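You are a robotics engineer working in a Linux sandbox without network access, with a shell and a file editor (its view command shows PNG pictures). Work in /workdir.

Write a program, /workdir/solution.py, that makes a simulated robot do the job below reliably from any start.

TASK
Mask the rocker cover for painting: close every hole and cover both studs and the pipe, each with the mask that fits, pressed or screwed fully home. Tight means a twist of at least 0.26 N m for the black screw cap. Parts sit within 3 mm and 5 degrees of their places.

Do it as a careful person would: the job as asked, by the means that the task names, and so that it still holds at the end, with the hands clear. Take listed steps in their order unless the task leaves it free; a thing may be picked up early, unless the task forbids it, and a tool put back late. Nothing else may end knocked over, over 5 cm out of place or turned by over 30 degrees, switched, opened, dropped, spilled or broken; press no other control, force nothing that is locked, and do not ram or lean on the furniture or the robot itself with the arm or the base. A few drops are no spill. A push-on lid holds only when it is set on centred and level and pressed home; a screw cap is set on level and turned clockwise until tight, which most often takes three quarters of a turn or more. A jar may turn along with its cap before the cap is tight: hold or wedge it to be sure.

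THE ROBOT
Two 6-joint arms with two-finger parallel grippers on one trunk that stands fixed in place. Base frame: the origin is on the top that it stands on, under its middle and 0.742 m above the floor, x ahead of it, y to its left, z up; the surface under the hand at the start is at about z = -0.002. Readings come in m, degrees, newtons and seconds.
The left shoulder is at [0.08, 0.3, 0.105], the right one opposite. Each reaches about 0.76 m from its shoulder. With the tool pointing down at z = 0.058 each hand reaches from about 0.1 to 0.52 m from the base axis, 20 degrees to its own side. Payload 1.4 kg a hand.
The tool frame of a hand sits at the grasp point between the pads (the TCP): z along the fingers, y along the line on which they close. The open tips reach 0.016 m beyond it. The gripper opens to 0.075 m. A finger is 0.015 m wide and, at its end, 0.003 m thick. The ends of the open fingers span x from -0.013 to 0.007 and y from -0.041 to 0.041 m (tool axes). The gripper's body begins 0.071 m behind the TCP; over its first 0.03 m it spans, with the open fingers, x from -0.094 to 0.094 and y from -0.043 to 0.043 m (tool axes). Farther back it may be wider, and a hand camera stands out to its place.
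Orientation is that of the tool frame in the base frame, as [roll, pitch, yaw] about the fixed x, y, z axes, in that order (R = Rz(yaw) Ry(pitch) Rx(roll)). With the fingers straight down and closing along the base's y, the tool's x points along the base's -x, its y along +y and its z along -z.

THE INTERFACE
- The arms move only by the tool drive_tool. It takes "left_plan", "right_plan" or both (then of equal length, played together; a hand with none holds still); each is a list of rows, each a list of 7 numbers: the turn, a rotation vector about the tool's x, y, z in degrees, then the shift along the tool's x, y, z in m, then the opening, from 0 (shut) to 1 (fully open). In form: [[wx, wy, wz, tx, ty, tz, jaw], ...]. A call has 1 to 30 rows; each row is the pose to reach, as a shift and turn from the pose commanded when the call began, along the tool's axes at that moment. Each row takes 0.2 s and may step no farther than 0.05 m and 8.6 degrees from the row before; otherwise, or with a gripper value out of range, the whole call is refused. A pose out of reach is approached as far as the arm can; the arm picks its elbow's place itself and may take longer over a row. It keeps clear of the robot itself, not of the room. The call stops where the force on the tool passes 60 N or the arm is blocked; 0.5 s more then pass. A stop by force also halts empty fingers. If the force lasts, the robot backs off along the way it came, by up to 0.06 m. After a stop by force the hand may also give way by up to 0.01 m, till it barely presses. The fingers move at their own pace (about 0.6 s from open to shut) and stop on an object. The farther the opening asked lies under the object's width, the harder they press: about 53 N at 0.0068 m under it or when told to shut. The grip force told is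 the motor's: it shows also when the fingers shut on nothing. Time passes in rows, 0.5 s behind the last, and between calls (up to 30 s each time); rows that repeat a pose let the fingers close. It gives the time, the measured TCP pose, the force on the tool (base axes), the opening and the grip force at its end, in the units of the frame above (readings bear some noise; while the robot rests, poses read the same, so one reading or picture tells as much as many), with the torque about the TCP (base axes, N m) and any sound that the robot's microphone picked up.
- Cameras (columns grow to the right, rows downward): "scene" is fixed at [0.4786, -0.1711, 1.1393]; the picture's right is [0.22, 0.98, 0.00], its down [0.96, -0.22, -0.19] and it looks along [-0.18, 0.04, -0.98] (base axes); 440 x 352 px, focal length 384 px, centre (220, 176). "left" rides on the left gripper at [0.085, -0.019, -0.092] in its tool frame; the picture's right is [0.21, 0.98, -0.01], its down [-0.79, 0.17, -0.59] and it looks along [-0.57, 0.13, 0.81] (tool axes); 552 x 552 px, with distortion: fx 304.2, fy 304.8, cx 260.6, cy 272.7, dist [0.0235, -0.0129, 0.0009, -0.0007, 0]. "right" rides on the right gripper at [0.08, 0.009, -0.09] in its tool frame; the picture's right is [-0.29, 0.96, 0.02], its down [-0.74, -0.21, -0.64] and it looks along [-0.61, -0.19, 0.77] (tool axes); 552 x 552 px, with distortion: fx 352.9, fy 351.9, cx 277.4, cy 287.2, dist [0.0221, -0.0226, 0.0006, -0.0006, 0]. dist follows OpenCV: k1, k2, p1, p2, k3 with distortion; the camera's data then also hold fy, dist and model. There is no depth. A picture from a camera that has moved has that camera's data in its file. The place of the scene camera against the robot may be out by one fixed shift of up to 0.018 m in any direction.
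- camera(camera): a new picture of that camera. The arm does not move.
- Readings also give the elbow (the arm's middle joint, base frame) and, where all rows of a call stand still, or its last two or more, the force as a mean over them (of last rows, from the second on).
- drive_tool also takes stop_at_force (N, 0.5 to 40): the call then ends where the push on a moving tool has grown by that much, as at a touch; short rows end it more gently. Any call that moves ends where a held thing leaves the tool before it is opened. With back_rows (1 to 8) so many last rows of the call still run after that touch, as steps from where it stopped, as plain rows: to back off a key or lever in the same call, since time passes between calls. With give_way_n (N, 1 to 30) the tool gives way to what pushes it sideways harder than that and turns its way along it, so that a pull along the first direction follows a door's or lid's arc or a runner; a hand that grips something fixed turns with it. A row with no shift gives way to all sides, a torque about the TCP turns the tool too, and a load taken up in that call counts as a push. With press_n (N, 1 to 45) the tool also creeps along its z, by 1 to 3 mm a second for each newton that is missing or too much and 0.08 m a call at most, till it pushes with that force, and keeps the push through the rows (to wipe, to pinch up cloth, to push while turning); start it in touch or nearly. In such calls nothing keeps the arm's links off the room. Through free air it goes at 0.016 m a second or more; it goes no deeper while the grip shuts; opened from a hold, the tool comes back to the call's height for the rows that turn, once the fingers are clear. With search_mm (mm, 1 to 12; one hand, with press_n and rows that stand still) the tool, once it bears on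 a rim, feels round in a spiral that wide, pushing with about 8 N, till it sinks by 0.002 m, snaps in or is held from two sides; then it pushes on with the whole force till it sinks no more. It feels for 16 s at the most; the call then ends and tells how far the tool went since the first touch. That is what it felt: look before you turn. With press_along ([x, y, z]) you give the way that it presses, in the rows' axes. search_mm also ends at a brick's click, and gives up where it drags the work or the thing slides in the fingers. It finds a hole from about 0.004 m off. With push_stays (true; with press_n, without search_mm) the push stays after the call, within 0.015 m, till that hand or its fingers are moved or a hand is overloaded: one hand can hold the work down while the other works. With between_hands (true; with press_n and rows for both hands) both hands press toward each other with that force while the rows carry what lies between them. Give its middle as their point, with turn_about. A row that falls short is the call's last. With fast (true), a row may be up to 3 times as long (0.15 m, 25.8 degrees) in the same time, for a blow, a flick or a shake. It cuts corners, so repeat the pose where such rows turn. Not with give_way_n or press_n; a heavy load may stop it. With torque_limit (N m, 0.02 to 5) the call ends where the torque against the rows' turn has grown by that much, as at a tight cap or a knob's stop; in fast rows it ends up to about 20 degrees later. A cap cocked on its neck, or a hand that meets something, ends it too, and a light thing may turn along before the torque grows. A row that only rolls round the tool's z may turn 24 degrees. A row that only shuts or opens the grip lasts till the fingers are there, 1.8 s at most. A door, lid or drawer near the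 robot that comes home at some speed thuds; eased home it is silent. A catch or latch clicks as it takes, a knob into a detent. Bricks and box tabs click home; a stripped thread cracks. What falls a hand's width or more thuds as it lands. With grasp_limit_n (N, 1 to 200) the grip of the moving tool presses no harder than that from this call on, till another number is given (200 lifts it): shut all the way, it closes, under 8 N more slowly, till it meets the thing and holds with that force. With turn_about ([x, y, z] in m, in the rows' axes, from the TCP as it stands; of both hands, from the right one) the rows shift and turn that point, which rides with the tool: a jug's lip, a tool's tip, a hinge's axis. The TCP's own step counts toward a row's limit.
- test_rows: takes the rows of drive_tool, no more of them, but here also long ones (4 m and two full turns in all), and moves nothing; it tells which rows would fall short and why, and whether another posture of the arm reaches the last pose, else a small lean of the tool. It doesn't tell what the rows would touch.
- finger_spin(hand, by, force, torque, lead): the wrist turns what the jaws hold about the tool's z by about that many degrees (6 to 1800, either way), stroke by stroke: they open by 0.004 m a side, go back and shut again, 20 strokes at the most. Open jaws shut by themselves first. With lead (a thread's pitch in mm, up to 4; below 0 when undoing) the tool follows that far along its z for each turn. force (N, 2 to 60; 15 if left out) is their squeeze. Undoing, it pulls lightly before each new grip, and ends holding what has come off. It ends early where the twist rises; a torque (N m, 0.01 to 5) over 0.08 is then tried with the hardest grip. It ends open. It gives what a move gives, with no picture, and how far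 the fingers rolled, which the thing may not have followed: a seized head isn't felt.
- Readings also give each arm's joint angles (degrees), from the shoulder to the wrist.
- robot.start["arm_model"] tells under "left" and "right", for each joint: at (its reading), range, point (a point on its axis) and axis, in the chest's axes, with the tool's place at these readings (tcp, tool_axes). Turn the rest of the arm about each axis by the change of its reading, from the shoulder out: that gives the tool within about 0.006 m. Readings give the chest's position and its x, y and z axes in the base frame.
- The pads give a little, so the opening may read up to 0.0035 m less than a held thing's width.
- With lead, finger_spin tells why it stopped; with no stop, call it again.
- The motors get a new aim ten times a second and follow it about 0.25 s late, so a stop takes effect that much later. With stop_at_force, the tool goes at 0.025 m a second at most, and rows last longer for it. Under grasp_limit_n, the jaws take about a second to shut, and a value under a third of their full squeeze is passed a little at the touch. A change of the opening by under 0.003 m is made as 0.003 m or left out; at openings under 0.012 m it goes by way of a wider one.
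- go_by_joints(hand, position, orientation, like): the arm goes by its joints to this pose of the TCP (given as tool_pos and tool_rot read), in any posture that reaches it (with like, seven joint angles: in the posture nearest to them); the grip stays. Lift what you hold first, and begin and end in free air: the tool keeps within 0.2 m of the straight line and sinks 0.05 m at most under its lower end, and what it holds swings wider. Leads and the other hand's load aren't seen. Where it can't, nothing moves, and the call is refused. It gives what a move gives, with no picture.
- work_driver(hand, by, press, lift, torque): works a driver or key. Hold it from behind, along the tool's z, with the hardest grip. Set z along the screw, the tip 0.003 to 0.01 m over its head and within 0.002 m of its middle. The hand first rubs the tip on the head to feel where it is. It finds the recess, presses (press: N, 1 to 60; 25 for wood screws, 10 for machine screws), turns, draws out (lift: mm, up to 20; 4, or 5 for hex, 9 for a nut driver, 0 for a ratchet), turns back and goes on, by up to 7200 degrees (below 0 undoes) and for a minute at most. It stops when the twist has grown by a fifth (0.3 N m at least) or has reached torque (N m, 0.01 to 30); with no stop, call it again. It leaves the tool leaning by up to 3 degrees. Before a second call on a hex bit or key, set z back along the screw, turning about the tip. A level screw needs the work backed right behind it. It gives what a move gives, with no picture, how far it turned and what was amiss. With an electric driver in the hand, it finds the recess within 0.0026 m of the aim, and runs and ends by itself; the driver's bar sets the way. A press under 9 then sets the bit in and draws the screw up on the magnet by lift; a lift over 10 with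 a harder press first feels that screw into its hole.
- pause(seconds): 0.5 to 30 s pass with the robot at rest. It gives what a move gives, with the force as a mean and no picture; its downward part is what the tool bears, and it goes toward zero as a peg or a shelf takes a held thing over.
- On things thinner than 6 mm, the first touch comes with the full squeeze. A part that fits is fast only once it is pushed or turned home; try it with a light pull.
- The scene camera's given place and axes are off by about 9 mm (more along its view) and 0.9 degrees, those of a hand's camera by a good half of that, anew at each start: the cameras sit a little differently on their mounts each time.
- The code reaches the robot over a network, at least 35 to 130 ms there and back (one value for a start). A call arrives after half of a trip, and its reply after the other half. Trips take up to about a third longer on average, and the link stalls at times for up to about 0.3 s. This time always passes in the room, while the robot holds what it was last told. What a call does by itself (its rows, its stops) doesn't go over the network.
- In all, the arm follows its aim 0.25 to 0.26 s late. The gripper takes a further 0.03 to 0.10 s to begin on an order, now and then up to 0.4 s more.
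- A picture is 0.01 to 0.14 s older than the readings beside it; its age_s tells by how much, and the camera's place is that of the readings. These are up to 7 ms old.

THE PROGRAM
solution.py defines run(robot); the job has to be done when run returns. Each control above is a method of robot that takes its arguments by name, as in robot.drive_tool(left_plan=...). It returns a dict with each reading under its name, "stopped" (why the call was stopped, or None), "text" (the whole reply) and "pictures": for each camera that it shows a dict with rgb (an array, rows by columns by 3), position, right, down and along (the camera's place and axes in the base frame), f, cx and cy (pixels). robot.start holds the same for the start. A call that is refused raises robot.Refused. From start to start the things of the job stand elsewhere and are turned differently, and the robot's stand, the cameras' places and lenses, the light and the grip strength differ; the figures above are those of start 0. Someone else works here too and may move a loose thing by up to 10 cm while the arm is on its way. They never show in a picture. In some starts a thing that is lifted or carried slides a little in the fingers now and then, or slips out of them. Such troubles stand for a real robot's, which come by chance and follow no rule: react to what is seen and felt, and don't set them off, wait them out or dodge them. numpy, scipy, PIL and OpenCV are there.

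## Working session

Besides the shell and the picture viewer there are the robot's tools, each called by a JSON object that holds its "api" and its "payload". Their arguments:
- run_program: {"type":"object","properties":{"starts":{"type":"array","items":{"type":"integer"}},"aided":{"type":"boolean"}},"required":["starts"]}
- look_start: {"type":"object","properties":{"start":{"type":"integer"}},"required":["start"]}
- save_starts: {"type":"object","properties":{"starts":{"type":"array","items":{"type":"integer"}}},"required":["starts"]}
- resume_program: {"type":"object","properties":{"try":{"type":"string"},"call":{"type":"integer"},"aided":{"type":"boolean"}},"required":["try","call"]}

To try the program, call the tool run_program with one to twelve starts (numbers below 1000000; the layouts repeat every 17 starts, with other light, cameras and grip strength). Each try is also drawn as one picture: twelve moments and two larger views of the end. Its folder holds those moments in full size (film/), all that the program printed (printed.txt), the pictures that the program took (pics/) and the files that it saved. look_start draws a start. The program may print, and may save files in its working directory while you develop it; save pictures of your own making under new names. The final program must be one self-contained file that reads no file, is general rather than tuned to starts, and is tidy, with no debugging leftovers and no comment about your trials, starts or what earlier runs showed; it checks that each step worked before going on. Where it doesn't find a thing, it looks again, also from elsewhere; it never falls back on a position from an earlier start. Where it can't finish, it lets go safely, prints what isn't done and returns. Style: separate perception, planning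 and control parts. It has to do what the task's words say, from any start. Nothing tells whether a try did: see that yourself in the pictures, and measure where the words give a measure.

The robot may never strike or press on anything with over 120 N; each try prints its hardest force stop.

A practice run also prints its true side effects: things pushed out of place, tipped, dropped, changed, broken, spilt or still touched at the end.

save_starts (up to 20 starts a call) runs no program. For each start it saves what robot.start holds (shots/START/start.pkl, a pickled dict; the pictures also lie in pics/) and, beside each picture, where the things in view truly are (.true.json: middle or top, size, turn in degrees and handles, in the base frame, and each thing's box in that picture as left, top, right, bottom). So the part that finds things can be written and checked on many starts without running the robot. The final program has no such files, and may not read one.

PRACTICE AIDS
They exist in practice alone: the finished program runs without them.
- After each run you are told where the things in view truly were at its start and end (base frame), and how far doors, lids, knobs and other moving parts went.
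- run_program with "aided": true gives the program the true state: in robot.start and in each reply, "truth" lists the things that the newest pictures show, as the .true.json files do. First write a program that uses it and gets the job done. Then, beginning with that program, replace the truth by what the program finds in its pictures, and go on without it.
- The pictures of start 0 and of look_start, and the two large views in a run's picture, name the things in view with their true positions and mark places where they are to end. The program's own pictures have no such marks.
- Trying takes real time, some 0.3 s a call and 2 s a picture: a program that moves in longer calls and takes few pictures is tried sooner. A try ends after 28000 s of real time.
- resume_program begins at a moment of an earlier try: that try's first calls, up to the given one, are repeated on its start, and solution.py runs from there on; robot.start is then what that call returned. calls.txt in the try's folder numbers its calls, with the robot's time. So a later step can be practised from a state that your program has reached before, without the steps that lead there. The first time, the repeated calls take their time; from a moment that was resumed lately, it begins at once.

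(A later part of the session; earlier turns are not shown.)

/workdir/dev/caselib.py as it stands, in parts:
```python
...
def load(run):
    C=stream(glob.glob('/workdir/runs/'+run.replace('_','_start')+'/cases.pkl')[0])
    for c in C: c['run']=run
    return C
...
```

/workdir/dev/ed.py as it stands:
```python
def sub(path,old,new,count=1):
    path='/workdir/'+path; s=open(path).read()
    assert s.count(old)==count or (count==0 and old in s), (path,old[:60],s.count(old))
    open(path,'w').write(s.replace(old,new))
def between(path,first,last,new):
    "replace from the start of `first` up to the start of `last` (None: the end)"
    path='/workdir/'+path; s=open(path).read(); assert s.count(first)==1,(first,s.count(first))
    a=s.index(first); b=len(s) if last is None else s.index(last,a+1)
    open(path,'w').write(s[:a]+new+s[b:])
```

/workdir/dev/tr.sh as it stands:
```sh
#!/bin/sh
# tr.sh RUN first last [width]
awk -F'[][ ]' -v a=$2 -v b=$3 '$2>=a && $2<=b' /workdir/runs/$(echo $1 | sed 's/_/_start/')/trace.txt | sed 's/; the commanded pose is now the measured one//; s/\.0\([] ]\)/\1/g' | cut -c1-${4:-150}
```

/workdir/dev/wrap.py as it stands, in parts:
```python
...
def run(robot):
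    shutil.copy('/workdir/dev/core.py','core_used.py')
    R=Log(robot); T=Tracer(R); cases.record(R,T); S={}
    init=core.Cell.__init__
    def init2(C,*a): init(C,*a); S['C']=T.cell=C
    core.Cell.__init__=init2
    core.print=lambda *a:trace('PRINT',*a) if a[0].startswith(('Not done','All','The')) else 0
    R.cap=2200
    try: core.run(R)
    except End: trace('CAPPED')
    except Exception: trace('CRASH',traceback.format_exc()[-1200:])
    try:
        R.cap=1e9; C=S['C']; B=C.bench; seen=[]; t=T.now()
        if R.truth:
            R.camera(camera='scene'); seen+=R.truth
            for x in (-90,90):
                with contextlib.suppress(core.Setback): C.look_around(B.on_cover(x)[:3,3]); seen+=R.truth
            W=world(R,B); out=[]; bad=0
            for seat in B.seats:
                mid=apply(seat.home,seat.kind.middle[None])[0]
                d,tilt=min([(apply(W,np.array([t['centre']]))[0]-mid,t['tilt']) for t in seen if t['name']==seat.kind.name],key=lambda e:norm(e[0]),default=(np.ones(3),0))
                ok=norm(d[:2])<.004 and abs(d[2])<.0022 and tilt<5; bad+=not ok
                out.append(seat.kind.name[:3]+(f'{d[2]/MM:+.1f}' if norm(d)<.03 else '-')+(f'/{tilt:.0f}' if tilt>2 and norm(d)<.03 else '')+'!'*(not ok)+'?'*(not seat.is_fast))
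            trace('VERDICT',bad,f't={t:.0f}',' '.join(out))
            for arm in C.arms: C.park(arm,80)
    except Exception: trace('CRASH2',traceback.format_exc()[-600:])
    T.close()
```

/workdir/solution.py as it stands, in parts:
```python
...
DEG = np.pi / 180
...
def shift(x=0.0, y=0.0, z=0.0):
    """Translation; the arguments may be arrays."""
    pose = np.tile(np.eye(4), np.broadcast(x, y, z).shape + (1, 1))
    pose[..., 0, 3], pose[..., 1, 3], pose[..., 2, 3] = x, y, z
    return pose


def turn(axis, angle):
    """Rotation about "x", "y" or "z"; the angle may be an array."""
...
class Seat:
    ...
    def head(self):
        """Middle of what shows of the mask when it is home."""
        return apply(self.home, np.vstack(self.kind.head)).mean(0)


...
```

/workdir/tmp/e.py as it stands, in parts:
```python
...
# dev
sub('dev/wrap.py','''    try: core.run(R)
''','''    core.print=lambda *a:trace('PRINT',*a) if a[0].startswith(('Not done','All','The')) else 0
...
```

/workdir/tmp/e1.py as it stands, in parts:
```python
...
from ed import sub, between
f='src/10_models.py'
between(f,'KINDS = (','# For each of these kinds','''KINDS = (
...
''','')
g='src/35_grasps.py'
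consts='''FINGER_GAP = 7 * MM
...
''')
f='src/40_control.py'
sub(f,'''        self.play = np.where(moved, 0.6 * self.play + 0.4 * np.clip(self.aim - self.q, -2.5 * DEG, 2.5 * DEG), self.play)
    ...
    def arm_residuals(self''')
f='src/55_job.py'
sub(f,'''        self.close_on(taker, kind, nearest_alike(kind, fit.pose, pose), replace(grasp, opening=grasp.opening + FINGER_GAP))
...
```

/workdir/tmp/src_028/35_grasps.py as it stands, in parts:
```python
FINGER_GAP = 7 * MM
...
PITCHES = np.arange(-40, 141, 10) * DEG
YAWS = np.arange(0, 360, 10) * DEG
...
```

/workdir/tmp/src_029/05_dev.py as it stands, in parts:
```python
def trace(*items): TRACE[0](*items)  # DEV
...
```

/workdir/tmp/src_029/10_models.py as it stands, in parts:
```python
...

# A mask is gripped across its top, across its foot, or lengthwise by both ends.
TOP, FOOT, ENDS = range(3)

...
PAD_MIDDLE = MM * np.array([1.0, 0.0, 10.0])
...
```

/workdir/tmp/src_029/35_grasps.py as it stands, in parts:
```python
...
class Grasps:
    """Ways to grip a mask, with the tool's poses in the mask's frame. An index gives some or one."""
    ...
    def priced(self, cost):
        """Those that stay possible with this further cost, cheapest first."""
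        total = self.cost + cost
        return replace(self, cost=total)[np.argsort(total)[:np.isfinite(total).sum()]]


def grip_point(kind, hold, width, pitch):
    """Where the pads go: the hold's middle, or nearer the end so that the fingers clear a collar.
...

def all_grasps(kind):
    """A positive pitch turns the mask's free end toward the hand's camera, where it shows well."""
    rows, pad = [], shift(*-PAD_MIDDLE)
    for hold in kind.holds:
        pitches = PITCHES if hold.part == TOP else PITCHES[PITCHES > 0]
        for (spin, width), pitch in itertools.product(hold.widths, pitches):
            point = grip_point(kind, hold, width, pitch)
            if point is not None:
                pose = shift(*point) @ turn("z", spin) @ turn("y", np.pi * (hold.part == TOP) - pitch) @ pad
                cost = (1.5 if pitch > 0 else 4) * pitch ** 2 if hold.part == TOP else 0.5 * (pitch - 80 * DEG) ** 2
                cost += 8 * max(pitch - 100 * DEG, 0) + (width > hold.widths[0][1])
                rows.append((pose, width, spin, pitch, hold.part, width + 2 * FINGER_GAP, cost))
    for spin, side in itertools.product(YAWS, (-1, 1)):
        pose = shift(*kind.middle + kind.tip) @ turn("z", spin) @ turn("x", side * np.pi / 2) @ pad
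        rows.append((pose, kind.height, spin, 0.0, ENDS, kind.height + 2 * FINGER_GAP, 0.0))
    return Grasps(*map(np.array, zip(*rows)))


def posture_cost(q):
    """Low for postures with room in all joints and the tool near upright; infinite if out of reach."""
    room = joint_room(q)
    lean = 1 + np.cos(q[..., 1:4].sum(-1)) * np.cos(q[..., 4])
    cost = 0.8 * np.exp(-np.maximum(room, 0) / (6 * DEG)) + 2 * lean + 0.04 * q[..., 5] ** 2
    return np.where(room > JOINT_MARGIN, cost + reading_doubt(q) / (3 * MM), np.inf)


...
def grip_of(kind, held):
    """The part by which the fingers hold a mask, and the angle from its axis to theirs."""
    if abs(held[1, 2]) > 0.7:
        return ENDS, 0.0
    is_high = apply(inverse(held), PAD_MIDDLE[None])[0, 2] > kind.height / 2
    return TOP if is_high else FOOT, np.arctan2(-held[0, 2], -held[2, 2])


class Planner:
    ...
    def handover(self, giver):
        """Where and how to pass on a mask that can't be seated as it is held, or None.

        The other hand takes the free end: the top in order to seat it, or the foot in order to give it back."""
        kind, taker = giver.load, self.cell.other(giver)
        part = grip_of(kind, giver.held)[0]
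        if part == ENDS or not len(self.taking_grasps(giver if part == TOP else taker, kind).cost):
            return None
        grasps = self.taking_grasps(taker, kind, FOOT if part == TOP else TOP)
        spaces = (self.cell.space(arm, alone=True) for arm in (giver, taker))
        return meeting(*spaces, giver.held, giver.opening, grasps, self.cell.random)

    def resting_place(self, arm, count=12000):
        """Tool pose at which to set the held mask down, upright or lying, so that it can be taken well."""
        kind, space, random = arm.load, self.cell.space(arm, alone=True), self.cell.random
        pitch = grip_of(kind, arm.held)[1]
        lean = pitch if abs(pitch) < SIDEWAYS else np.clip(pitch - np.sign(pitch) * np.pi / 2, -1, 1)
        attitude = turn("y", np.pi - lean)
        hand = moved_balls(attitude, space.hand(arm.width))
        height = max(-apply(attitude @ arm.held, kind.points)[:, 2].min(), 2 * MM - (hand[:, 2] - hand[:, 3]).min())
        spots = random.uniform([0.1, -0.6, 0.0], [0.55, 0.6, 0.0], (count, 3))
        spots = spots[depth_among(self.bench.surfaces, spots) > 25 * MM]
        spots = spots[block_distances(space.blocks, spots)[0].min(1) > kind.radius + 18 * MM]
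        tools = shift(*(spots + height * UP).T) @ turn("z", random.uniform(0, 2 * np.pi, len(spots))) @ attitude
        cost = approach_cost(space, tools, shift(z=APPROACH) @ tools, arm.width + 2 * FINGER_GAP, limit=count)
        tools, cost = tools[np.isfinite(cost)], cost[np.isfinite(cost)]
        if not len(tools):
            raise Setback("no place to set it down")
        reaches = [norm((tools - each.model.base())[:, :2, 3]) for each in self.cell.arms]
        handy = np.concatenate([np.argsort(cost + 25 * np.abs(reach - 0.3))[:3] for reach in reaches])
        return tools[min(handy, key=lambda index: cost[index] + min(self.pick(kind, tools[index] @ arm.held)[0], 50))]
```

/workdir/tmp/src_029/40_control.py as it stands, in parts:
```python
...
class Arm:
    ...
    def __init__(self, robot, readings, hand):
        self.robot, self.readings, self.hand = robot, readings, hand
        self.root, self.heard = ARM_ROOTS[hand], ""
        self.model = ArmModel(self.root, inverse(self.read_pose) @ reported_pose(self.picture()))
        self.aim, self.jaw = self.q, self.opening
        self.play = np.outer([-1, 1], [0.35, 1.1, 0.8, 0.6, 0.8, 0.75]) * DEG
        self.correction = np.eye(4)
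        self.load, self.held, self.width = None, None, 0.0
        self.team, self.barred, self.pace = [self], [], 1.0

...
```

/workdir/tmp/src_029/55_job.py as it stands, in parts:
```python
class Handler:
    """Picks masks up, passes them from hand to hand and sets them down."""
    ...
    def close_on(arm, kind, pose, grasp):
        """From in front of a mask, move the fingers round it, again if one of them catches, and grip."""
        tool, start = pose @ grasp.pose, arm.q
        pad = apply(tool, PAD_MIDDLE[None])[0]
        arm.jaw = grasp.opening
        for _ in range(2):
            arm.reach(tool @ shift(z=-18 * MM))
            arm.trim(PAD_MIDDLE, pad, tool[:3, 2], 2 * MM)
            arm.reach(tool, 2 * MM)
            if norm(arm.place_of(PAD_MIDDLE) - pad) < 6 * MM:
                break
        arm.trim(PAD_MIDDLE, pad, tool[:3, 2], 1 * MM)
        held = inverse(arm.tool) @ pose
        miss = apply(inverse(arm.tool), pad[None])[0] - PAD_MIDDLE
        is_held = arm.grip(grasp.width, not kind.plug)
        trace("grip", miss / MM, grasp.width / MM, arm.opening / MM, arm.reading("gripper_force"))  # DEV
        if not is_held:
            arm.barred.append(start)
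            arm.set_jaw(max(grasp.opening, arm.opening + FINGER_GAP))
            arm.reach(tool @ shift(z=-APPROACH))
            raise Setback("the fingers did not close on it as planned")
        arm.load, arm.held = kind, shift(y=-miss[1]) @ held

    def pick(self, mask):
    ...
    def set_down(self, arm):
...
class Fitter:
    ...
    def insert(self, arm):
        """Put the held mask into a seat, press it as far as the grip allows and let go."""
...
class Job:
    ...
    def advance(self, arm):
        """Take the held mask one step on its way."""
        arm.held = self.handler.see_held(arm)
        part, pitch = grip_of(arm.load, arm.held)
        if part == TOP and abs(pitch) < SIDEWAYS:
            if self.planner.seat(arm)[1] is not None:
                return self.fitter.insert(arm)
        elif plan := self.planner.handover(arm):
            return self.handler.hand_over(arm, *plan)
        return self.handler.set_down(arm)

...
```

```bash
cd /workdir && cat > tmp/e2.py <<'E'
import sys; sys.path.insert(0,'dev')
from ed import sub, between
sub('src/10_models.py','''# A mask is gripped across its top, across its foot, or lengthwise by both ends.
TOP, FOOT, ENDS = range(3)''','''# A mask is gripped across its top or its foot; just to move it, also by both ends or by its collar.
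TOP, FOOT, ENDS, COLLAR = range(4)''')
f='src/35_grasps.py'
between(f,'def all_grasps(kind):','def posture_cost','''def proper_grips(kind):
    """Grips at the mask's holds. A positive pitch turns its free end toward the hand's camera, where it shows well."""
    for hold in kind.holds:
        pitches = PITCHES if hold.part == TOP else PITCHES[PITCHES > 0]
        for (spin, width), pitch in itertools.product(hold.widths, pitches):
            point = grip_point(kind, hold, width, pitch)
            if point is not None:
                pads = shift(*point) @ turn("z", spin) @ turn("y", np.pi * (hold.part == TOP) - pitch)
                cost = (1.5 if pitch > 0 else 4) * pitch ** 2 if hold.part == TOP else 0.5 * (pitch - 80 * DEG) ** 2
                cost += 8 * max(pitch - 100 * DEG, 0) + (width > hold.widths[0][1])
                yield pads, width, spin, pitch, hold.part, cost


def makeshift_grips(kind):
    for spin, side in itertools.product(YAWS, (-1, 1)):
        pads = shift(*kind.middle + kind.tip) @ turn("z", spin) @ turn("x", side * np.pi / 2)
        yield pads, kind.height, spin, 0.0, ENDS, 0.0
    if kind.plug:
        _, across, heights = kind.head[0].T
        for spin, pitch in itertools.product((0.0, np.pi) if kind.is_keyed else YAWS, np.linspace(0, np.pi, 19)):
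            pads = shift(z=heights.mean()) @ turn("z", spin) @ turn("y", np.pi - pitch)
            yield pads, np.ptp(across), spin, pitch, COLLAR, 5.0


def all_grasps(kind):
    pads, width, spin, pitch, part, cost = map(np.array, zip(*proper_grips(kind), *makeshift_grips(kind)))
    return Grasps(pads @ shift(*-PAD_MIDDLE), width, spin, pitch, part, width + 2 * FINGER_GAP, cost)


''')
sub(f,'''        if part == ENDS or not len(''','''        if not len(''')
sub('src/40_control.py','self.load, self.held, self.width = None, None, 0.0','self.load, self.held, self.part, self.width = None, None, TOP, 0.0')
f='src/55_job.py'
sub(f,'arm.load, arm.held = kind, shift(y=-miss[1]) @ held','arm.load, arm.held, arm.part = kind, shift(y=-miss[1]) @ held, grasp.part')
sub(f,'''        part, pitch = grip_of(arm.load, arm.held)
''','''        if arm.part in (ENDS, COLLAR):
            return self.handler.set_down(arm)
        part, pitch = grip_of(arm.load, arm.held)
''')
sub('dev/wrap.py','''    R.cap=2200
''','''    R.cap=2200
    import exp; exp.setup(R)
''')
E
python tmp/e2.py; cat > dev/exp.py <<'E'
# experiments by start number (only starts saved under shots/)
import pickle,numpy as np,core
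def number(R,among):
    for n in among:
        s=pickle.load(open(f'/workdir/shots/{n}/start.pkl','rb'))
        if np.allclose(s['pictures']['scene']['position'],R.start['pictures']['scene']['position'],atol=1e-4): return n
def setup(R):
    if number(R,(40,41,43)) is not None:
        core.trace('EXP collar'); pg=core.pick_grasps; pick=core.Handler.pick; S={}
        def pick2(H,mask):
            S['f']=mask.failures==1
            try: pick(H,mask)
            finally: S['f']=False
        def pg2(*a):
            g=pg(*a); return g.priced(-30.*(g.part==core.COLLAR)*S.get('f',0))
        core.pick_grasps=pg2; core.Handler.pick=pick2
E
sh dev/build.sh; cp dev/solution_dev.py solution.py; time python dev/cover.py "(.1,.45,.55,.65,.7)" | awk '{s=0; for(i=NF-4;i<=NF-1;i++) s+=$i; if (s<4) print}'
```

```text
                  0.10  0.45  0.55  0.65  0.70
black scre    90  1.00  1.00  0.92  0.75  0.58
black scre    98  1.00  1.00  0.92  0.67  0.50
black scre   180  1.00  1.00  1.00  0.00  0.00
orange sen    18  1.00  1.00  1.00  0.50  0.00
orange sen    32  0.92  1.00  1.00  0.67  0.00
orange sen    40  0.75  1.00  1.00  0.67  0.33
orange sen    57  1.00  1.00  1.00  0.50  0.00
orange sen    64  1.00  1.00  1.00  0.42  0.00
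orange sen    90  1.00  1.00  1.00  0.83  0.33
orange sen    90  1.00  1.00  0.83  0.42  0.33
orange sen    90  1.00  1.00  1.00  0.83  0.25
orange sen   121  1.00  0.92  0.92  0.83  0.42
orange sen   129  1.00  1.00  1.00  0.83  0.58
red pipe c     0  1.00  1.00  1.00  0.00  0.00
red pipe c    90  1.00  1.00  1.00  0.92  0.17
red pipe c   180  1.00  1.00  1.00  0.00  0.00
green stud     0  1.00  1.00  1.00  0.00  0.00
green stud    90  1.00  1.00  1.00  0.83  0.00
green stud   180  1.00  1.00  1.00  0.00  0.00
yellow bun    99  1.00  1.00  1.00  0.83  0.33
real	1m2.802s
user	1m2.816s
sys	0m0.044s
```

{"api": "run_program", "payload": {"starts": [40,41,101,109,110,111,112,113,114,115], "aided": true}}

```text
start 40: the program ran to its end; ended at 1521 s after 1238 calls; force stops 0; side effects: none; picture: runs/030_start40/film.png
truly, at the start (base frame, m): blue bung middle [0.099, -0.139, 0.012], turned -95.0 degrees; blue bung middle [0.122, -0.22, 0.012], turned -128.0 degrees; blue bung middle [0.147, 0.176, 0.012], turned -73.0 degrees; blue bung middle [0.472, 0.263, 0.012], turned -87.0 degrees; yellow bung middle [0.364, -0.431, 0.003], turned -135.0 degrees; yellow bung middle [0.293, 0.469, 0.003], turned 117.0 degrees; yellow bung middle [0.208, -0.352, 0.003], turned -166.0 degrees; yellow bung middle [0.346, 0.254, 0.003], turned -12.0 degrees; green stud cap middle [0.324, -0.285, 0.027], turned -61.0 degrees; green stud cap middle [0.333, 0.374, 0.027], turned 145.0 degrees; red pipe cap middle [0.364, 0.401, 0.03], turned -25.0 degrees; black screw cap middle [0.45, -0.406, 0.01], turned 119.0 degrees; orange sensor mask middle [0.524, 0.175, 0.009], turned -129.0 degrees; mask board middle [0.329, 0.347, 0.006], turned 92.0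 degrees; mask board middle [0.325, -0.348, 0.006], turned 95.0 degrees; rocker cover middle [0.32, -0.012, 0.036], turned 90.0 degrees
truly, at the end (base frame, m): blue bung middle [0.32, 0.106, 0.052], turned -119.0 degrees; blue bung middle [0.32, 0.028, 0.052], turned 149.0 degrees; blue bung middle [0.318, -0.13, 0.051], turned 154.0 degrees; blue bung middle [0.319, -0.051, 0.051], turned -103.0 degrees; yellow bung middle [0.241, 0.127, 0.05], turned -126.0 degrees; yellow bung middle [0.4, 0.125, 0.049], turned -95.0 degrees; yellow bung middle [0.238, -0.149, 0.049], turned 88.0 degrees; yellow bung middle [0.398, -0.151, 0.049], turned 8.0 degrees; green stud cap middle [0.36, -0.091, 0.061], turned -55.0 degrees; green stud cap middle [0.361, 0.067, 0.061], turned 98.0 degrees; red pipe cap middle [0.281, 0.136, 0.062], turned -67.0 degrees; black screw cap middle [0.28, -0.09, 0.064], turned -120.0 degrees; orange sensor mask middle [0.28, 0.067, 0.05], turned 89.0 degrees; mask board middle [0.329, 0.347, 0.006], turned 92.0 degrees; mask board middle [0.325, -0.348, 0.006], turned 95.0 degrees

start 41: the program ran to its end; ended at 1318 s after 954 calls; force stops 1, the hardest at 60 N; side effects: none; picture: runs/030_start41/film.png
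truly, at the start (base frame, m): blue bung middle [0.343, -0.448, 0.016], turned -88.0 degrees; blue bung middle [0.142, -0.577, 0.015], turned 121.0 degrees; blue bung middle [0.497, -0.025, 0.015], turned -50.0 degrees; blue bung middle [0.129, -0.085, 0.015], turned -112.0 degrees; yellow bung middle [0.488, -0.357, 0.005], turned -82.0 degrees; yellow bung middle [0.451, 0.155, 0.005], turned -31.0 degrees; yellow bung middle [0.45, -0.612, 0.005], turned -48.0 degrees; yellow bung middle [0.169, -0.145, 0.005], turned 156.0 degrees; green stud cap middle [0.334, -0.521, 0.031], turned -174.0 degrees; green stud cap middle [0.317, 0.179, 0.031], turned 71.0 degrees; red pipe cap middle [0.388, 0.171, 0.033], turned 46.0 degrees; black screw cap middle [0.22, -0.506, 0.013], turned -147.0 degrees; orange sensor mask middle [0.112, 0.098, 0.011], turned -91.0 degrees; rocker cover middle [0.322, -0.209, 0.04], turned 92.0 degrees; mask board middle [0.334, 0.139, 0.008], turned 95.0 degrees; mask board middle [0.341, -0.543, 0.008], turned 86.0 degrees
truly, at the end (base frame, m): blue bung middle [0.326, -0.332, 0.056], turned -60.0 degrees; blue bung middle [0.318, -0.086, 0.056], turned -44.0 degrees; blue bung middle [0.323, -0.25, 0.056], turned -114.0 degrees; blue bung middle [0.321, -0.168, 0.056], turned -116.0 degrees; yellow bung middle [0.4, -0.062, 0.054], turned 109.0 degrees; yellow bung middle [0.244, -0.355, 0.054], turned -23.0 degrees; yellow bung middle [0.234, -0.068, 0.054], turned -7.0 degrees; yellow bung middle [0.41, -0.35, 0.054], turned 170.0 degrees; green stud cap middle [0.368, -0.289, 0.066], turned -139.0 degrees; green stud cap middle [0.362, -0.125, 0.066], turned 51.0 degrees; red pipe cap middle [0.276, -0.057, 0.067], turned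 13.0 degrees; black screw cap middle [0.285, -0.292, 0.069], turned 171.0 degrees; orange sensor mask middle [0.278, -0.128, 0.055], turned 92.0 degrees; mask board middle [0.341, -0.543, 0.008], turned 86.0 degrees

start 101: the program ran to its end; ended at 1442 s after 1066 calls; force stops 0; side effects: none; picture: runs/030_start101/film.png
truly, at the start (base frame, m): blue bung middle [0.501, -0.31, 0.013], turned 32.0 degrees; blue bung middle [0.519, -0.43, 0.013], turned 32.0 degrees; blue bung middle [0.174, -0.173, 0.013], turned -124.0 degrees; blue bung middle [0.503, -0.009, 0.013], turned 45.0 degrees; yellow bung middle [0.234, -0.446, 0.003], turned -108.0 degrees; yellow bung middle [0.466, 0.145, 0.003], turned 146.0 degrees; yellow bung middle [0.175, -0.587, 0.003], turned -97.0 degrees; yellow bung middle [0.262, 0.118, 0.003], turned 161.0 degrees; green stud cap middle [0.35, 0.132, 0.028], turned 107.0 degrees; green stud cap middle [0.325, -0.632, 0.028], turned -26.0 degrees; red pipe cap middle [0.271, -0.626, 0.031], turned 8.0 degrees; black screw cap middle [0.17, -0.488, 0.011], turned -96.0 degrees; orange sensor mask middle [0.255, 0.294, 0.009], turned -86.0 degrees; rocker cover middle [0.338, -0.175, 0.037], turned 85.0 degrees; mask board middle [0.366, 0.159, 0.006], turned -95.0 degrees; mask board middle [0.323, -0.565, 0.006], turned -83.0 degrees
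truly, at the end (base frame, m): blue bung middle [0.328, -0.295, 0.053], turned 14.0 degrees; blue bung middle [0.341, -0.135, 0.053], turned 46.0 degrees; blue bung middle [0.335, -0.215, 0.053], turned -151.0 degrees; blue bung middle [0.348, -0.055, 0.053], turned 30.0 degrees; yellow bung middle [0.245, -0.308, 0.051], turned 116.0 degrees; yellow bung middle [0.431, -0.043, 0.051], turned -27.0 degrees; yellow bung middle [0.269, -0.029, 0.051], turned -47.0 degrees; yellow bung middle [0.407, -0.322, 0.051], turned -6.0 degrees; green stud cap middle [0.387, -0.099, 0.062], turned 96.0 degrees; red pipe cap middle [0.311, -0.022, 0.064], turned 107.0 degrees; black screw cap middle [0.292, -0.252, 0.066], turned -53.0 degrees; orange sensor mask middle [0.305, -0.092, 0.051], turned 86.0 degrees; mask board middle [0.323, -0.565, 0.006], turned -83.0 degrees

start 109: the program ran to its end; ended at 1224 s after 859 calls; force stops 0; side effects: none; picture: runs/030_start109/film.png
truly, at the start (base frame, m): blue bung middle [0.344, -0.447, 0.015], turned -87.0 degrees; blue bung middle [0.142, -0.577, 0.015], turned 121.0 degrees; blue bung middle [0.497, -0.025, 0.015], turned -50.0 degrees; blue bung middle [0.129, -0.085, 0.015], turned -112.0 degrees; yellow bung middle [0.483, -0.354, 0.005], turned -82.0 degrees; yellow bung middle [0.45, 0.159, 0.005], turned -31.0 degrees; yellow bung middle [0.451, -0.607, 0.005], turned -48.0 degrees; yellow bung middle [0.17, -0.15, 0.005], turned 164.0 degrees; red pipe cap middle [0.388, 0.171, 0.033], turned 46.0 degrees; black screw cap middle [0.22, -0.506, 0.013], turned -147.0 degrees; orange sensor mask middle [0.112, 0.098, 0.011], turned -91.0 degrees; rocker cover middle [0.322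, -0.209, 0.04], turned 92.0 degrees; mask board middle [0.334, 0.139, 0.008], turned 95.0 degrees; mask board middle [0.341, -0.543, 0.008], turned 86.0 degrees
truly, at the end (base frame, m): blue bung middle [0.321, -0.168, 0.056], turned -47.0 degrees; blue bung middle [0.324, -0.25, 0.056], turned -166.0 degrees; blue bung middle [0.327, -0.332, 0.056], turned -87.0 degrees; blue bung middle [0.318, -0.086, 0.056], turned -78.0 degrees; yellow bung middle [0.4, -0.062, 0.054], turned -79.0 degrees; yellow bung middle [0.234, -0.068, 0.054], turned 99.0 degrees; red pipe cap middle [0.275, -0.056, 0.067], turned 18.0 degrees; black screw cap middle [0.286, -0.292, 0.069], turned -128.0 degrees; orange sensor mask middle [0.278, -0.128, 0.055], turned 92.0 degrees; mask board middle [0.341, -0.543, 0.008], turned 86.0 degrees

start 110: the program ran to its end; ended at 1084 s after 821 calls; force stops 0; side effects: none; picture: runs/030_start110/film.png
truly, at the start (base frame, m): blue bung middle [0.039, -0.52, 0.016], turned 132.0 degrees; blue bung middle [0.049, -0.425, 0.016], turned 92.0 degrees; blue bung middle [0.219, 0.024, 0.016], turned -80.0 degrees; blue bung middle [0.099, -0.081, 0.016], turned -110.0 degrees; yellow bung middle [0.403, -0.413, 0.008], turned -2.0 degrees; yellow bung middle [0.181, -0.079, 0.008], turned 121.0 degrees; yellow bung middle [0.213, -0.606, 0.017], turned -71.0 degrees; yellow bung middle [0.452, -0.064, 0.008], turned -46.0 degrees; red pipe cap middle [0.395, 0.169, 0.034], turned -65.0 degrees; black screw cap middle [0.216, -0.721, 0.015], turned -47.0 degrees; orange sensor mask middle [0.101, 0.045, 0.013], turned 37.0 degrees; rocker cover middle [0.295, -0.25, 0.04], turned 81.0 degrees;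 mask board middle [0.377, 0.102, 0.01], turned 111.0 degrees; mask board middle [0.283, -0.613, 0.01], turned 42.0 degrees
truly, at the end (base frame, m): blue bung middle [0.301, -0.212, 0.055], turned -98.0 degrees; blue bung middle [0.275, -0.363, 0.056], turned 95.0 degrees; blue bung middle [0.288, -0.287, 0.055], turned -141.0 degrees; blue bung middle [0.314, -0.136, 0.055], turned -79.0 degrees; yellow bung middle [0.349, -0.395, 0.053], turned -101.0 degrees; yellow bung middle [0.394, -0.13, 0.053], turned 50.0 degrees; green stud cap middle [0.347, -0.181, 0.064], turned 155.0 degrees; red pipe cap middle [0.281, -0.102, 0.065], turned -106.0 degrees; black screw cap middle [0.245, -0.319, 0.067], turned 99.0 degrees; orange sensor mask middle [0.27, -0.168, 0.054], turned 79.0 degrees; mask board middle [0.282, -0.612, 0.01], turned 40.0 degrees; rocker cover middle [0.295, -0.25, 0.04], turned 80.0 degrees

start 111: the program ran to its end; ended at 1214 s after 957 calls; force stops 0; side effects: none; picture: runs/030_start111/film.png
truly, at the start (base frame, m): blue bung middle [0.456, 0.021, 0.014], turned -169.0 degrees; blue bung middle [0.596, -0.077, 0.014], turned -153.0 degrees; blue bung middle [0.508, 0.233, 0.014], turned -102.0 degrees; blue bung middle [0.086, 0.453, 0.014], turned 53.0 degrees; yellow bung middle [0.213, -0.069, 0.005], turned -85.0 degrees; yellow bung middle [0.408, 0.564, 0.005], turned 80.0 degrees; yellow bung middle [0.052, -0.054, 0.005], turned -149.0 degrees; yellow bung middle [0.373, 0.613, 0.005], turned 93.0 degrees; green stud cap middle [0.355, 0.481, 0.028], turned 9.0 degrees; red pipe cap middle [0.403, 0.481, 0.03], turned 58.0 degrees; black screw cap middle [0.19, -0.261, 0.012], turned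 -166.0 degrees; orange sensor mask middle [0.625, 0.401, 0.011], turned 90.0 degrees; mask board middle [0.313, -0.169, 0.008], turned 84.0 degrees; mask board middle [0.365, 0.442, 0.008], turned 86.0 degrees
truly, at the end (base frame, m): blue bung middle [0.328, 0.122, 0.051], turned -166.0 degrees; blue bung middle [0.322, 0.048, 0.051], turned -99.0 degrees; blue bung middle [0.339, 0.27, 0.051], turned -128.0 degrees; blue bung middle [0.333, 0.196, 0.051], turned 10.0 degrees; yellow bung middle [0.415, 0.283, 0.049], turned 69.0 degrees; yellow bung middle [0.266, 0.294, 0.049], turned -64.0 degrees; green stud cap middle [0.375, 0.23, 0.059], turned -36.0 degrees; red pipe cap middle [0.304, 0.3, 0.061], turned 8.0 degrees; black screw cap middle [0.289, 0.088, 0.063], turned -53.0 degrees; orange sensor mask middle [0.299, 0.236, 0.049], turned 87.0 degrees; mask board middle [0.365, 0.442, 0.008], turned 86.0 degrees

start 112: the program ran to its end; ended at 1125 s after 818 calls; force stops 0; side effects: none; picture: runs/030_start112/film.png
truly, at the start (base frame, m): blue bung middle [0.12, -0.161, 0.013], turned -81.0 degrees; blue bung middle [0.559, -0.514, 0.013], turned 17.0 degrees; blue bung middle [0.077, 0.058, 0.013], turned -18.0 degrees; blue bung middle [0.421, 0.164, 0.013], turned -153.0 degrees; yellow bung middle [0.47, -0.175, 0.004], turned 58.0 degrees; yellow bung middle [0.481, 0.212, 0.004], turned 22.0 degrees; yellow bung middle [0.353, -0.625, 0.004], turned 36.0 degrees; yellow bung middle [0.296, 0.314, 0.004], turned -92.0 degrees; green stud cap middle [0.311, -0.458, 0.03], turned 93.0 degrees; red pipe cap middle [0.372, -0.438, 0.032], turned 129.0 degrees; black screw cap middle [0.193, -0.457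, 0.011], turned 64.0 degrees; orange sensor mask middle [0.476, 0.285, 0.01], turned 65.0 degrees; mask board middle [0.341, -0.499, 0.006], turned 100.0 degrees; mask board middle [0.266, 0.164, 0.006], turned 99.0 degrees; rocker cover middle [0.301, -0.156, 0.039], turned 97.0 degrees
truly, at the end (base frame, m): blue bung middle [0.296, -0.113, 0.056], turned -56.0 degrees; blue bung middle [0.317, -0.281, 0.056], turned 72.0 degrees; blue bung middle [0.306, -0.197, 0.056], turned -49.0 degrees; blue bung middle [0.285, -0.029, 0.056], turned 170.0 degrees; yellow bung middle [0.198, -0.019, 0.054], turned 152.0 degrees; yellow bung middle [0.234, -0.312, 0.054], turned -11.0 degrees; yellow bung middle [0.368, 0.002, 0.054], turned 10.0 degrees; yellow bung middle [0.404, -0.291, 0.054], turned -48.0 degrees; green stud cap middle [0.335, -0.066, 0.066], turned -69.0 degrees; red pipe cap middle [0.239, -0.003, 0.067], turned -130.0 degrees; black screw cap middle [0.271, -0.244, 0.069], turned -17.0 degrees; orange sensor mask middle [0.249, -0.076, 0.054], turned 98.0 degrees; mask board middle [0.341, -0.499, 0.006], turned 100.0 degrees

start 113: the program ran to its end; ended at 1574 s after 1283 calls; force stops 0; side effects: none; picture: runs/030_start113/film.png
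truly, at the start (base frame, m): blue bung middle [0.501, -0.563, 0.01], turned 59.0 degrees; blue bung middle [0.205, -0.395, 0.01], turned 147.0 degrees; blue bung middle [0.094, -0.093, 0.01], turned 145.0 degrees; blue bung middle [0.386, 0.243, 0.01], turned -148.0 degrees; yellow bung middle [0.497, -0.404, 0.001], turned 65.0 degrees; green stud cap middle [0.286, -0.482, 0.024], turned 61.0 degrees; red pipe cap middle [0.355, 0.16, 0.027], turned 129.0 degrees; black screw cap middle [0.22, -0.631, 0.008], turned -87.0 degrees; orange sensor mask middle [0.486, 0.05, 0.007], turned -174.0 degrees; mask board middle [0.319, -0.528, 0.004], turned 100.0 degrees; mask board middle [0.308, 0.132, 0.004], turned 93.0 degrees; rocker cover middle [0.334, -0.195, 0.033], turned 94.0 degrees
truly, at the end (base frame, m): blue bung middle [0.341, -0.307, 0.047], turned 100.0 degrees; blue bung middle [0.336, -0.232, 0.047], turned -169.0 degrees; blue bung middle [0.326, -0.082, 0.047], turned 161.0 degrees; blue bung middle [0.331, -0.157, 0.047], turned 147.0 degrees; yellow bung middle [0.418, -0.321, 0.045], turned -93.0 degrees; yellow bung middle [0.249, -0.068, 0.045], turned 47.0 degrees; red pipe cap middle [0.287, -0.056, 0.058], turned 101.0 degrees; black screw cap middle [0.302, -0.272, 0.059], turned 30.0 degrees; orange sensor mask middle [0.291, -0.122, 0.046], turned 94.0 degrees; mask board middle [0.319, -0.528, 0.004], turned 100.0 degrees

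start 114: the program ran to its end; ended at 1213 s after 862 calls; force stops 0; side effects: none; picture: runs/030_start114/film.png
truly, at the start (base frame, m): blue bung middle [0.031, -0.543, 0.015], turned -88.0 degrees; blue bung middle [0.094, -0.478, 0.015], turned -45.0 degrees; blue bung middle [0.524, 0.176, 0.015], turned -62.0 degrees; blue bung middle [0.206, 0.172, 0.015], turned 35.0 degrees; yellow bung middle [-0.028, -0.538, 0.006], turned 175.0 degrees; yellow bung middle [0.308, -0.006, 0.005], turned 98.0 degrees; yellow bung middle [0.12, -0.664, 0.006], turned -104.0 degrees; yellow bung middle [0.143, -0.14, 0.006], turned 170.0 degrees; green stud cap middle [0.318, -0.571, 0.032], turned -169.0 degrees; green stud cap middle [0.325, 0.147, 0.032], turned 22.0 degrees; red pipe cap middle [0.407, 0.138, 0.034], turned 63.0 degrees; black screw cap middle [0.423, -0.356, 0.013], turned 33.0 degrees; orange sensor mask middle [0.523, 0.046, 0.012], turned 159.0 degrees; rocker cover middle [0.282, -0.25, 0.041], turned 82.0 degrees; mask board middle [0.342, 0.083, 0.008], turned 81.0 degrees; mask board middle [0.276, -0.619, 0.008], turned 74.0 degrees
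truly, at the end (base frame, m): blue bung middle [0.276, -0.292, 0.058], turned 3.0 degrees; blue bung middle [0.264, -0.377, 0.058], turned -21.0 degrees; blue bung middle [0.288, -0.207, 0.058], turned -136.0 degrees; blue bung middle [0.3, -0.123, 0.058], turned -3.0 degrees; yellow bung middle [0.218, -0.089, 0.056], turned 108.0 degrees; yellow bung middle [0.175, -0.386, 0.056], turned 35.0 degrees; yellow bung middle [0.389, -0.114, 0.056], turned -179.0 degrees; yellow bung middle [0.347, -0.41, 0.056], turned -109.0 degrees; green stud cap middle [0.314, -0.341, 0.068], turned -162.0 degrees; green stud cap middle [0.339, -0.172, 0.068], turned -13.0 degrees; red pipe cap middle [0.263, -0.085, 0.07], turned 33.0 degrees; black screw cap middle [0.229, -0.328, 0.072], turned 63.0 degrees; orange sensor mask middle [0.252, -0.159, 0.057], turned 82.0 degrees; mask board middle [0.276, -0.619, 0.008], turned 74.0 degrees

start 115: the program ran to its end; ended at 1179 s after 881 calls; force stops 0; side effects: none; picture: runs/030_start115/film.png
truly, at the start (base frame, m): blue bung middle [0.564, -0.158, 0.014], turned -134.0 degrees; blue bung middle [0.192, -0.42, 0.014], turned -14.0 degrees; blue bung middle [0.132, 0.174, 0.014], turned -165.0 degrees; blue bung middle [0.491, 0.011, 0.014], turned 16.0 degrees; yellow bung middle [0.346, -0.608, 0.005], turned -147.0 degrees; yellow bung middle [0.407, 0.193, 0.005], turned 25.0 degrees; yellow bung middle [0.407, -0.631, 0.005], turned -31.0 degrees; yellow bung middle [0.237, 0.058, 0.005], turned 97.0 degrees; green stud cap middle [0.284, 0.145, 0.029], turned -23.0 degrees; green stud cap middle [0.379, -0.492, 0.029], turned -74.0 degrees; red pipe cap middle [0.348, -0.519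, 0.031], turned 160.0 degrees; black screw cap middle [0.517, -0.454, 0.012], turned 12.0 degrees; orange sensor mask middle [0.135, -0.099, 0.011], turned 27.0 degrees; mask board middle [0.28, 0.168, 0.007], turned -84.0 degrees; mask board middle [0.378, -0.453, 0.007], turned -74.0 degrees; rocker cover middle [0.322, -0.159, 0.038], turned 99.0 degrees
truly, at the end (base frame, m): blue bung middle [0.328, -0.198, 0.053], turned -117.0 degrees; blue bung middle [0.339, -0.275, 0.053], turned 15.0 degrees; blue bung middle [0.316, -0.121, 0.053], turned 161.0 degrees; blue bung middle [0.305, -0.044, 0.053], turned -1.0 degrees; yellow bung middle [0.38, -0.013, 0.051], turned 6.0 degrees; yellow bung middle [0.264, -0.306, 0.051], turned 11.0 degrees; yellow bung middle [0.224, -0.036, 0.051], turned 133.0 degrees; yellow bung middle [0.42, -0.282, 0.051], turned -54.0 degrees; green stud cap middle [0.351, -0.076, 0.062], turned -41.0 degrees; red pipe cap middle [0.262, -0.021, 0.063], turned -105.0 degrees; black screw cap middle [0.296, -0.242, 0.065], turned 114.0 degrees; orange sensor mask middle [0.272, -0.088, 0.052], turned 98.0 degrees; mask board middle [0.378, -0.453, 0.007], turned -74.0 degrees
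```

```bash
cd /workdir && cat dev/sum.sh && sh dev/sum.sh 030 | cut -c1-150
```

```text
# sum.sh RUN : verdict and setbacks of each try
for d in $(ls -dv /workdir/runs/$1_start*); do echo "== ${d##*start} $(grep -h VERDICT $d/trace.txt | cut -d' ' -f4-) $(grep -h '] sounds' $d/trace.txt | sed 's/.*sounds//; s/real.*//' | cut -c1-120)"
awk '/ next /{k=$4} /SETBACK|CRASH|CAPPED|set down/{ if($0!~/no free way/){ s=$0; sub(/SETBACK /,"",s); sub(/ t[0-9]+\]/,"]",s); sub(/ \[.[a-z_]*.(,.*)?\]$/,"",s); gsub(/ (screw cap|bung|sensor mask|pipe cap|stud cap)/,"",s); sub(/there is no such mask where it seemed to be/,"absent",s); printf "%s; ", substr(s,1,70); n++; if(n>='${2:-12}') exit } } END{if(n)print ""}' $d/trace.txt; done
== 40 0 t=1505 bla-0.7 blu-0.9 blu-0.9 blu+0.1 blu+0.1 ora-0.7 red-1.7 gre+0.2 gre+0.2 yel-0.9 yel-0.9 yel-0.9 yel+0.1  [] 
[104] set down black [111.2 -36.2 15.2]; [111] black absent ['pick2', 'pick', 'examine']; [114] black absent ['pick2', 'pick', 'examine']; [316] set d
== 41 0 t=1308 bla-0.5 blu-0.1 blu-0.1 blu-0.1 blu-0.1 ora+0.1 red-1.4 gre+0.7 gre+0.7 yel-0.0 yel-0.0 yel-0.0 yel-0.0  [] 
[111] set down blue [132.2 -12.0 19.2]; [133] set down blue [187.5 -524.2 19.9]; [154] set down blue [140.2 -83.3 19.4]; [193] black absent ['pick2', 
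== 101 0 t=1432 bla+0.4 blu+0.4 blu+0.4 blu+0.4 blu+0.4 ora-0.4 red-0.6 gre+0.4 gre+0.4 yel+0.4 yel+0.4 yel+0.4 yel+0.4  [] 
[408] set down orange [142.2 -1.9 12.1]; [972] yellow absent; [981] yellow absent; [984] yellow absent; [992] yellow absent; 
== 109 0 t=1213 bla-0.5 blu-0.1 blu-0.1 blu-0.1 blu-0.1 ora+0.1 red-1.4 gre+0.6 gre+0.6 yel-0.0 yel-0.0 yel-0.0 yel-0.0  [] 
[94] black absent; [97] black absent; [100] black absent; [103] black absent; [137] black absent; [153] blue stopped in row 6 (left hand): the held th
== 110 0 t=1075 bla-0.8 blu+0.7 blu-0.3 blu-0.3 blu-0.3 ora-0.1 red-1.8 gre+0.1 gre+0.1 yel-0.3 yel-0.3 yel-0.3 yel-0.3  [] 
[301] set down blue [169.8 -1.3 17.2]; 
== 111 0 t=1204 bla+0.5 blu+0.6 blu+0.6 blu+0.6 blu+0.6 ora-0.3 red-0.6 gre+0.2 gre+0.2 yel+0.4 yel+0.4 yel+0.4 yel+0.4  [] 
[335] blue absent; 
== 112 0 t=1114 bla-0.5 blu+0.2 blu+0.2 blu+0.2 blu+0.2 ora-0.5 red-1.4 gre+0.7 gre+0.7 yel+0.4 yel+0.4 yel+0.4 yel+0.4  [] 
[93] black absent; [96] black absent; 
== 113 0 t=1564 bla-0.2 blu+0.0 blu+0.0 blu+0.0 blu+0.0 ora+0.1 red-0.3 gre+0.6 gre+0.6 yel-0.1 yel+0.9 yel-0.1 yel-0.1  [] 
[95] black absent; [98] black absent; [242] black absent; [815] yellow the arm fell short; [913] yellow the arm fell short; [1000] yellow the arm fell
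== 114 0 t=1184 bla-0.3 blu-0.4 blu-0.4 blu-0.4 blu-0.4 ora-0.1 red-1.2 gre-0.0 gre-0.0 yel-0.3 yel-0.3 yel-0.3 yel-0.3  [] 
[685] yellow absent; [782] set down yellow [120.6 15.0 9.6]; 
== 115 0 t=1168 bla-0.7 blu-0.0 blu-0.0 blu-0.0 blu-0.0 ora+0.2 red-1.7 gre+0.2 gre+0.2 yel-0.1 yel-0.1 yel-0.1 yel-0.1  [] 
[438] orange absent; [809] set down yellow [104.8 -22.7 8.1]; 
```

```bash
cd /workdir && sed -i "s/\[a-z_\]\*\.(,/[a-z_0-9]*.(,/" dev/sum.sh; sh dev/sum.sh 030 30 | grep -A1 "== \(40\|41\|109\|113\) " | grep -v "^=="; for n in 40 41; do grep " plan " runs/030_start$n/trace.txt | awk '$6==3' | wc -l; done; sh dev/tr.sh 030_113 790 1283 130 | grep -v "press\|entry\|held\|seated" | head -70
```

```text
[104] set down black [111.2 -36.2 15.2]; [111] black absent; [114] black absent; [316] set down blue [109.0 -2.9 17.9]; [335] set down blue [137.6 54.4 18.1]; [483] set down blue [138.0 -69.0 18.0]; [754] set down orange [134.9 13.1 15.9]; [942] set down yellow [131.0 7.8 8.5]; [1022] set down yellow [146.6 -55.1 8.6]; [1044] set down yellow [102.0 60.3 8.2]; [1050] yellow absent; 
[111] set down blue [132.2 -12.0 19.2]; [133] set down blue [187.5 -524.2 19.9]; [154] set down blue [140.2 -83.3 19.4]; [193] black absent; [305] set down orange [116.4 16.3 15.5]; [433] green absent; [499] set down yellow [108.1 -6.5 8.6]; [577] black stopped in row 4 (right hand): the force on the tool passe; [762] set down yellow [154.1 37.3 7.4]; [782] set down yellow [148.9 -48.5 8.1]; [788] yellow absent; 
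--
[94] black absent; [97] black absent; [100] black absent; [103] black absent; [137] black absent; [153] blue stopped in row 6 (left hand): the held thing left the tool;; [157] blue it has slipped out of the fingers; [161] black absent; [164] black no way to grip it; [499] black absent; 
--
[95] black absent; [98] black absent; [242] black absent; [815] yellow the arm fell short; [913] yellow the arm fell short; [1000] yellow the arm fell short; [1073] yellow the arm fell short; [1111] yellow the arm fell short; [1172] set down yellow [166.3 -35.7 8.1]; 
19
9
[793 t1079] examine #109 yellow [75.8 167.4 7.5] tilt 99 ov 0.93/1.38 0
[793 t1079] plan left 10.6 1 21 70 [-101 -8 141 56 -3 37]
[797 t1087] test row 21: the arm would meet the robot's body; short by 0.003 m and 1 degre
[798 t1087] test row 22: the arm would meet the robot's body; short by 0.019 m and 8 degre
[799 t1087] test row 22: the arm would meet the robot's body; short by 0.017 m and 7 degre
[800 t1087] test row 24: the arm would meet the robot's body; short by 0.017 m and 4 degre
[801 t1087] test row 22: the arm would meet the robot's body; short by 0.018 m and 7 degre
[802 t1087] test row 23: the arm would meet the robot's body; short by 0.017 m and 6 degre
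[803 t1087] test row 22: the arm would meet the robot's body; short by 0.017 m and 6 degre
[804 t1087] test row 25: the arm would meet the robot's body; short by 0.017 m and 5 degre
[804 t1087] SETBACK yellow bung no free way ['pick', 'approach', 'go', 'travel']
[807 t1092] examine #110 yellow [77.2 165.8 7.7] tilt 101 ov 0.92/1.38 0
[807 t1092] plan left 10.5 1 21 80 [-82 -2 135 64 14 61]
[808 t1092] test row 26: the arm would meet the robot's body; short by 0.009 m and 174 deg
[812 t1101] examine #111 yellow [76.3 166.6 8.7] tilt 100 ov 0.93/1.39 0
[813 t1103] stopped None ["left hand out of reach, approached as far as the arm can: row 2 (row 2: the arm would meet the robot's 
[815 t1104] SETBACK yellow bung the arm fell short ['pick', 'close_on', 'reach', 'travel', 'command']
[815 t1104] next yellow bung [76.3 166.6 8.7] 0.126 2
[818 t1106] examine #112 yellow [76.9 167.1 8.8] tilt 100 ov 0.93/1.38 0
[818 t1106] plan left 10.9 1 21 80 [-81 0 133 66 14 63]
[819 t1106] test row 2: the arm would meet the robot's body; short by 0.007 m and 4 degree
[820 t1106] test row 4: the arm would meet the robot's body; short by 0.014 m and 4 degree
[821 t1106] test row 4: the arm would meet the robot's body; short by 0.013 m and 3 degree
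[822 t1106] test row 4: the arm would meet the robot's body; short by 0.013 m and 3 degree
[823 t1106] test row 5: the arm would meet the robot's body; short by 0.014 m and 4 degree
[824 t1106] test row 5: the arm would meet the robot's body; short by 0.013 m and 3 degree
[825 t1106] test row 6: the arm would meet the robot's body; short by 0.013 m and 3 degree
[826 t1106] test row 8: the arm would meet the robot's body; short by 0.012 m and 3 degree
[826 t1106] SETBACK yellow bung no free way ['pick', 'approach', 'go', 'travel']
[829 t1110] examine #113 yellow [74.4 165.7 6.2] tilt 99 ov 0.94/1.38 0
[829 t1110] plan left 11.2 1 21 100 [-70 -22 147 57 24 68]
[830 t1110] test row 2: the arm would meet the robot's body; short by 0.008 m and 4 degree
[831 t1110] test row 4: the arm would meet the robot's body; short by 0.029 m and 2 degree
[832 t1110] test row 5: the arm would meet the robot's body; short by 0.031 m and 4 degree
[833 t1110] test row 5: the arm would meet the robot's body; short by 0.03 m and 7 degrees
[834 t1110] test row 5: the arm would meet the robot's body; short by 0.032 m and 3 degree
[835 t1110] test row 7: the arm would meet the robot's body; short by 0.033 m and 6 degree
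[836 t1110] test row 6: the arm would meet the robot's body; short by 0.031 m and 7 degree
[837 t1110] test row 8: the arm would meet the robot's body; short by 0.033 m and 5 degree
[837 t1110] SETBACK yellow bung no free way ['pick', 'approach', 'go', 'travel']
[840 t1114] examine #114 yellow [74.4 166 6.7] tilt 100 ov 0.95/1.36 0
[840 t1114] plan left 12.7 1 21 80 [-90 -15 143 56 7 49]
[841 t1114] test row 2: the arm would meet the robot's body; short by 0.005 m and 6 degree
[842 t1114] test row 4: the arm would meet the robot's body; short by 0.011 m and 4 degree
[843 t1114] test row 6: the arm would meet the robot's body; short by 0.028 m and 6 degree
[844 t1114] test row 7: the arm would meet the robot's body; short by 0.022 m and 5 degree
[845 t1114] test row 6: the arm would meet the robot's body; short by 0.027 m and 6 degree
[846 t1114] test row 7: the arm would meet the robot's body; short by 0.025 m and 5 degree
[847 t1114] test row 8: the arm would meet the robot's body; short by 0.022 m and 5 degree
[848 t1114] test row 7: the arm would meet the robot's body; short by 0.027 m and 5 degree
[848 t1114] SETBACK yellow bung no free way ['pick', 'approach', 'go', 'travel']
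[851 t1119] examine #115 yellow [75.2 165.3 7] tilt 100 ov 0.96/1.40 0
[851 t1119] plan left 13.1 1 21 100 [-65 -5 138 65 28 78]
[852 t1119] test row 6: the arm would meet the robot's body; short by 0.006 m and 9 degree
[853 t1119] test row 8: the arm would meet the robot's body; short by 0.006 m and 4 degree
[854 t1119] test row 10: the arm would meet the robot's body; short by 0.017 m and 6 degre
[855 t1119] test row 10: the arm would meet the robot's body; short by 0.018 m and 4 degre
[856 t1119] test row 9: the arm would meet the robot's body; short by 0.018 m and 7 degree
[857 t1119] test row 10: the arm would meet the robot's body; short by 0.017 m and 4 degre
[858 t1119] test row 12: the arm would meet the robot's body; short by 0.018 m and 4 degre
[859 t1119] test row 10: the arm would meet the robot's body; short by 0.017 m and 5 degre
[859 t1119] SETBACK yellow bung no free way ['pick', 'approach', 'go', 'travel']
[862 t1123] examine #116 yellow [75.5 164.4 6.3] tilt 99 ov 0.87/1.29 0
[862 t1123] plan left 14.1 1 14 80 [-79 15 124 75 18 73]
[863 t1123] test row 14: the arm would meet the robot's body; short by 0.027 m and 1 degre
[864 t1123] test row 15: the arm would meet the robot's body; short by 0.034 m and 3 degre
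[865 t1123] test row 16: the arm would meet the robot's body; short by 0.029 m and 2 degre
[866 t1123] test row 15: the arm would meet the robot's body; short by 0.034 m and 3 degre
[867 t1123] test row 16: the arm would meet the robot's body; short by 0.034 m and 3 degre
[868 t1123] test row 17: the arm would meet the robot's body; short by 0.029 m and 2 degre
```

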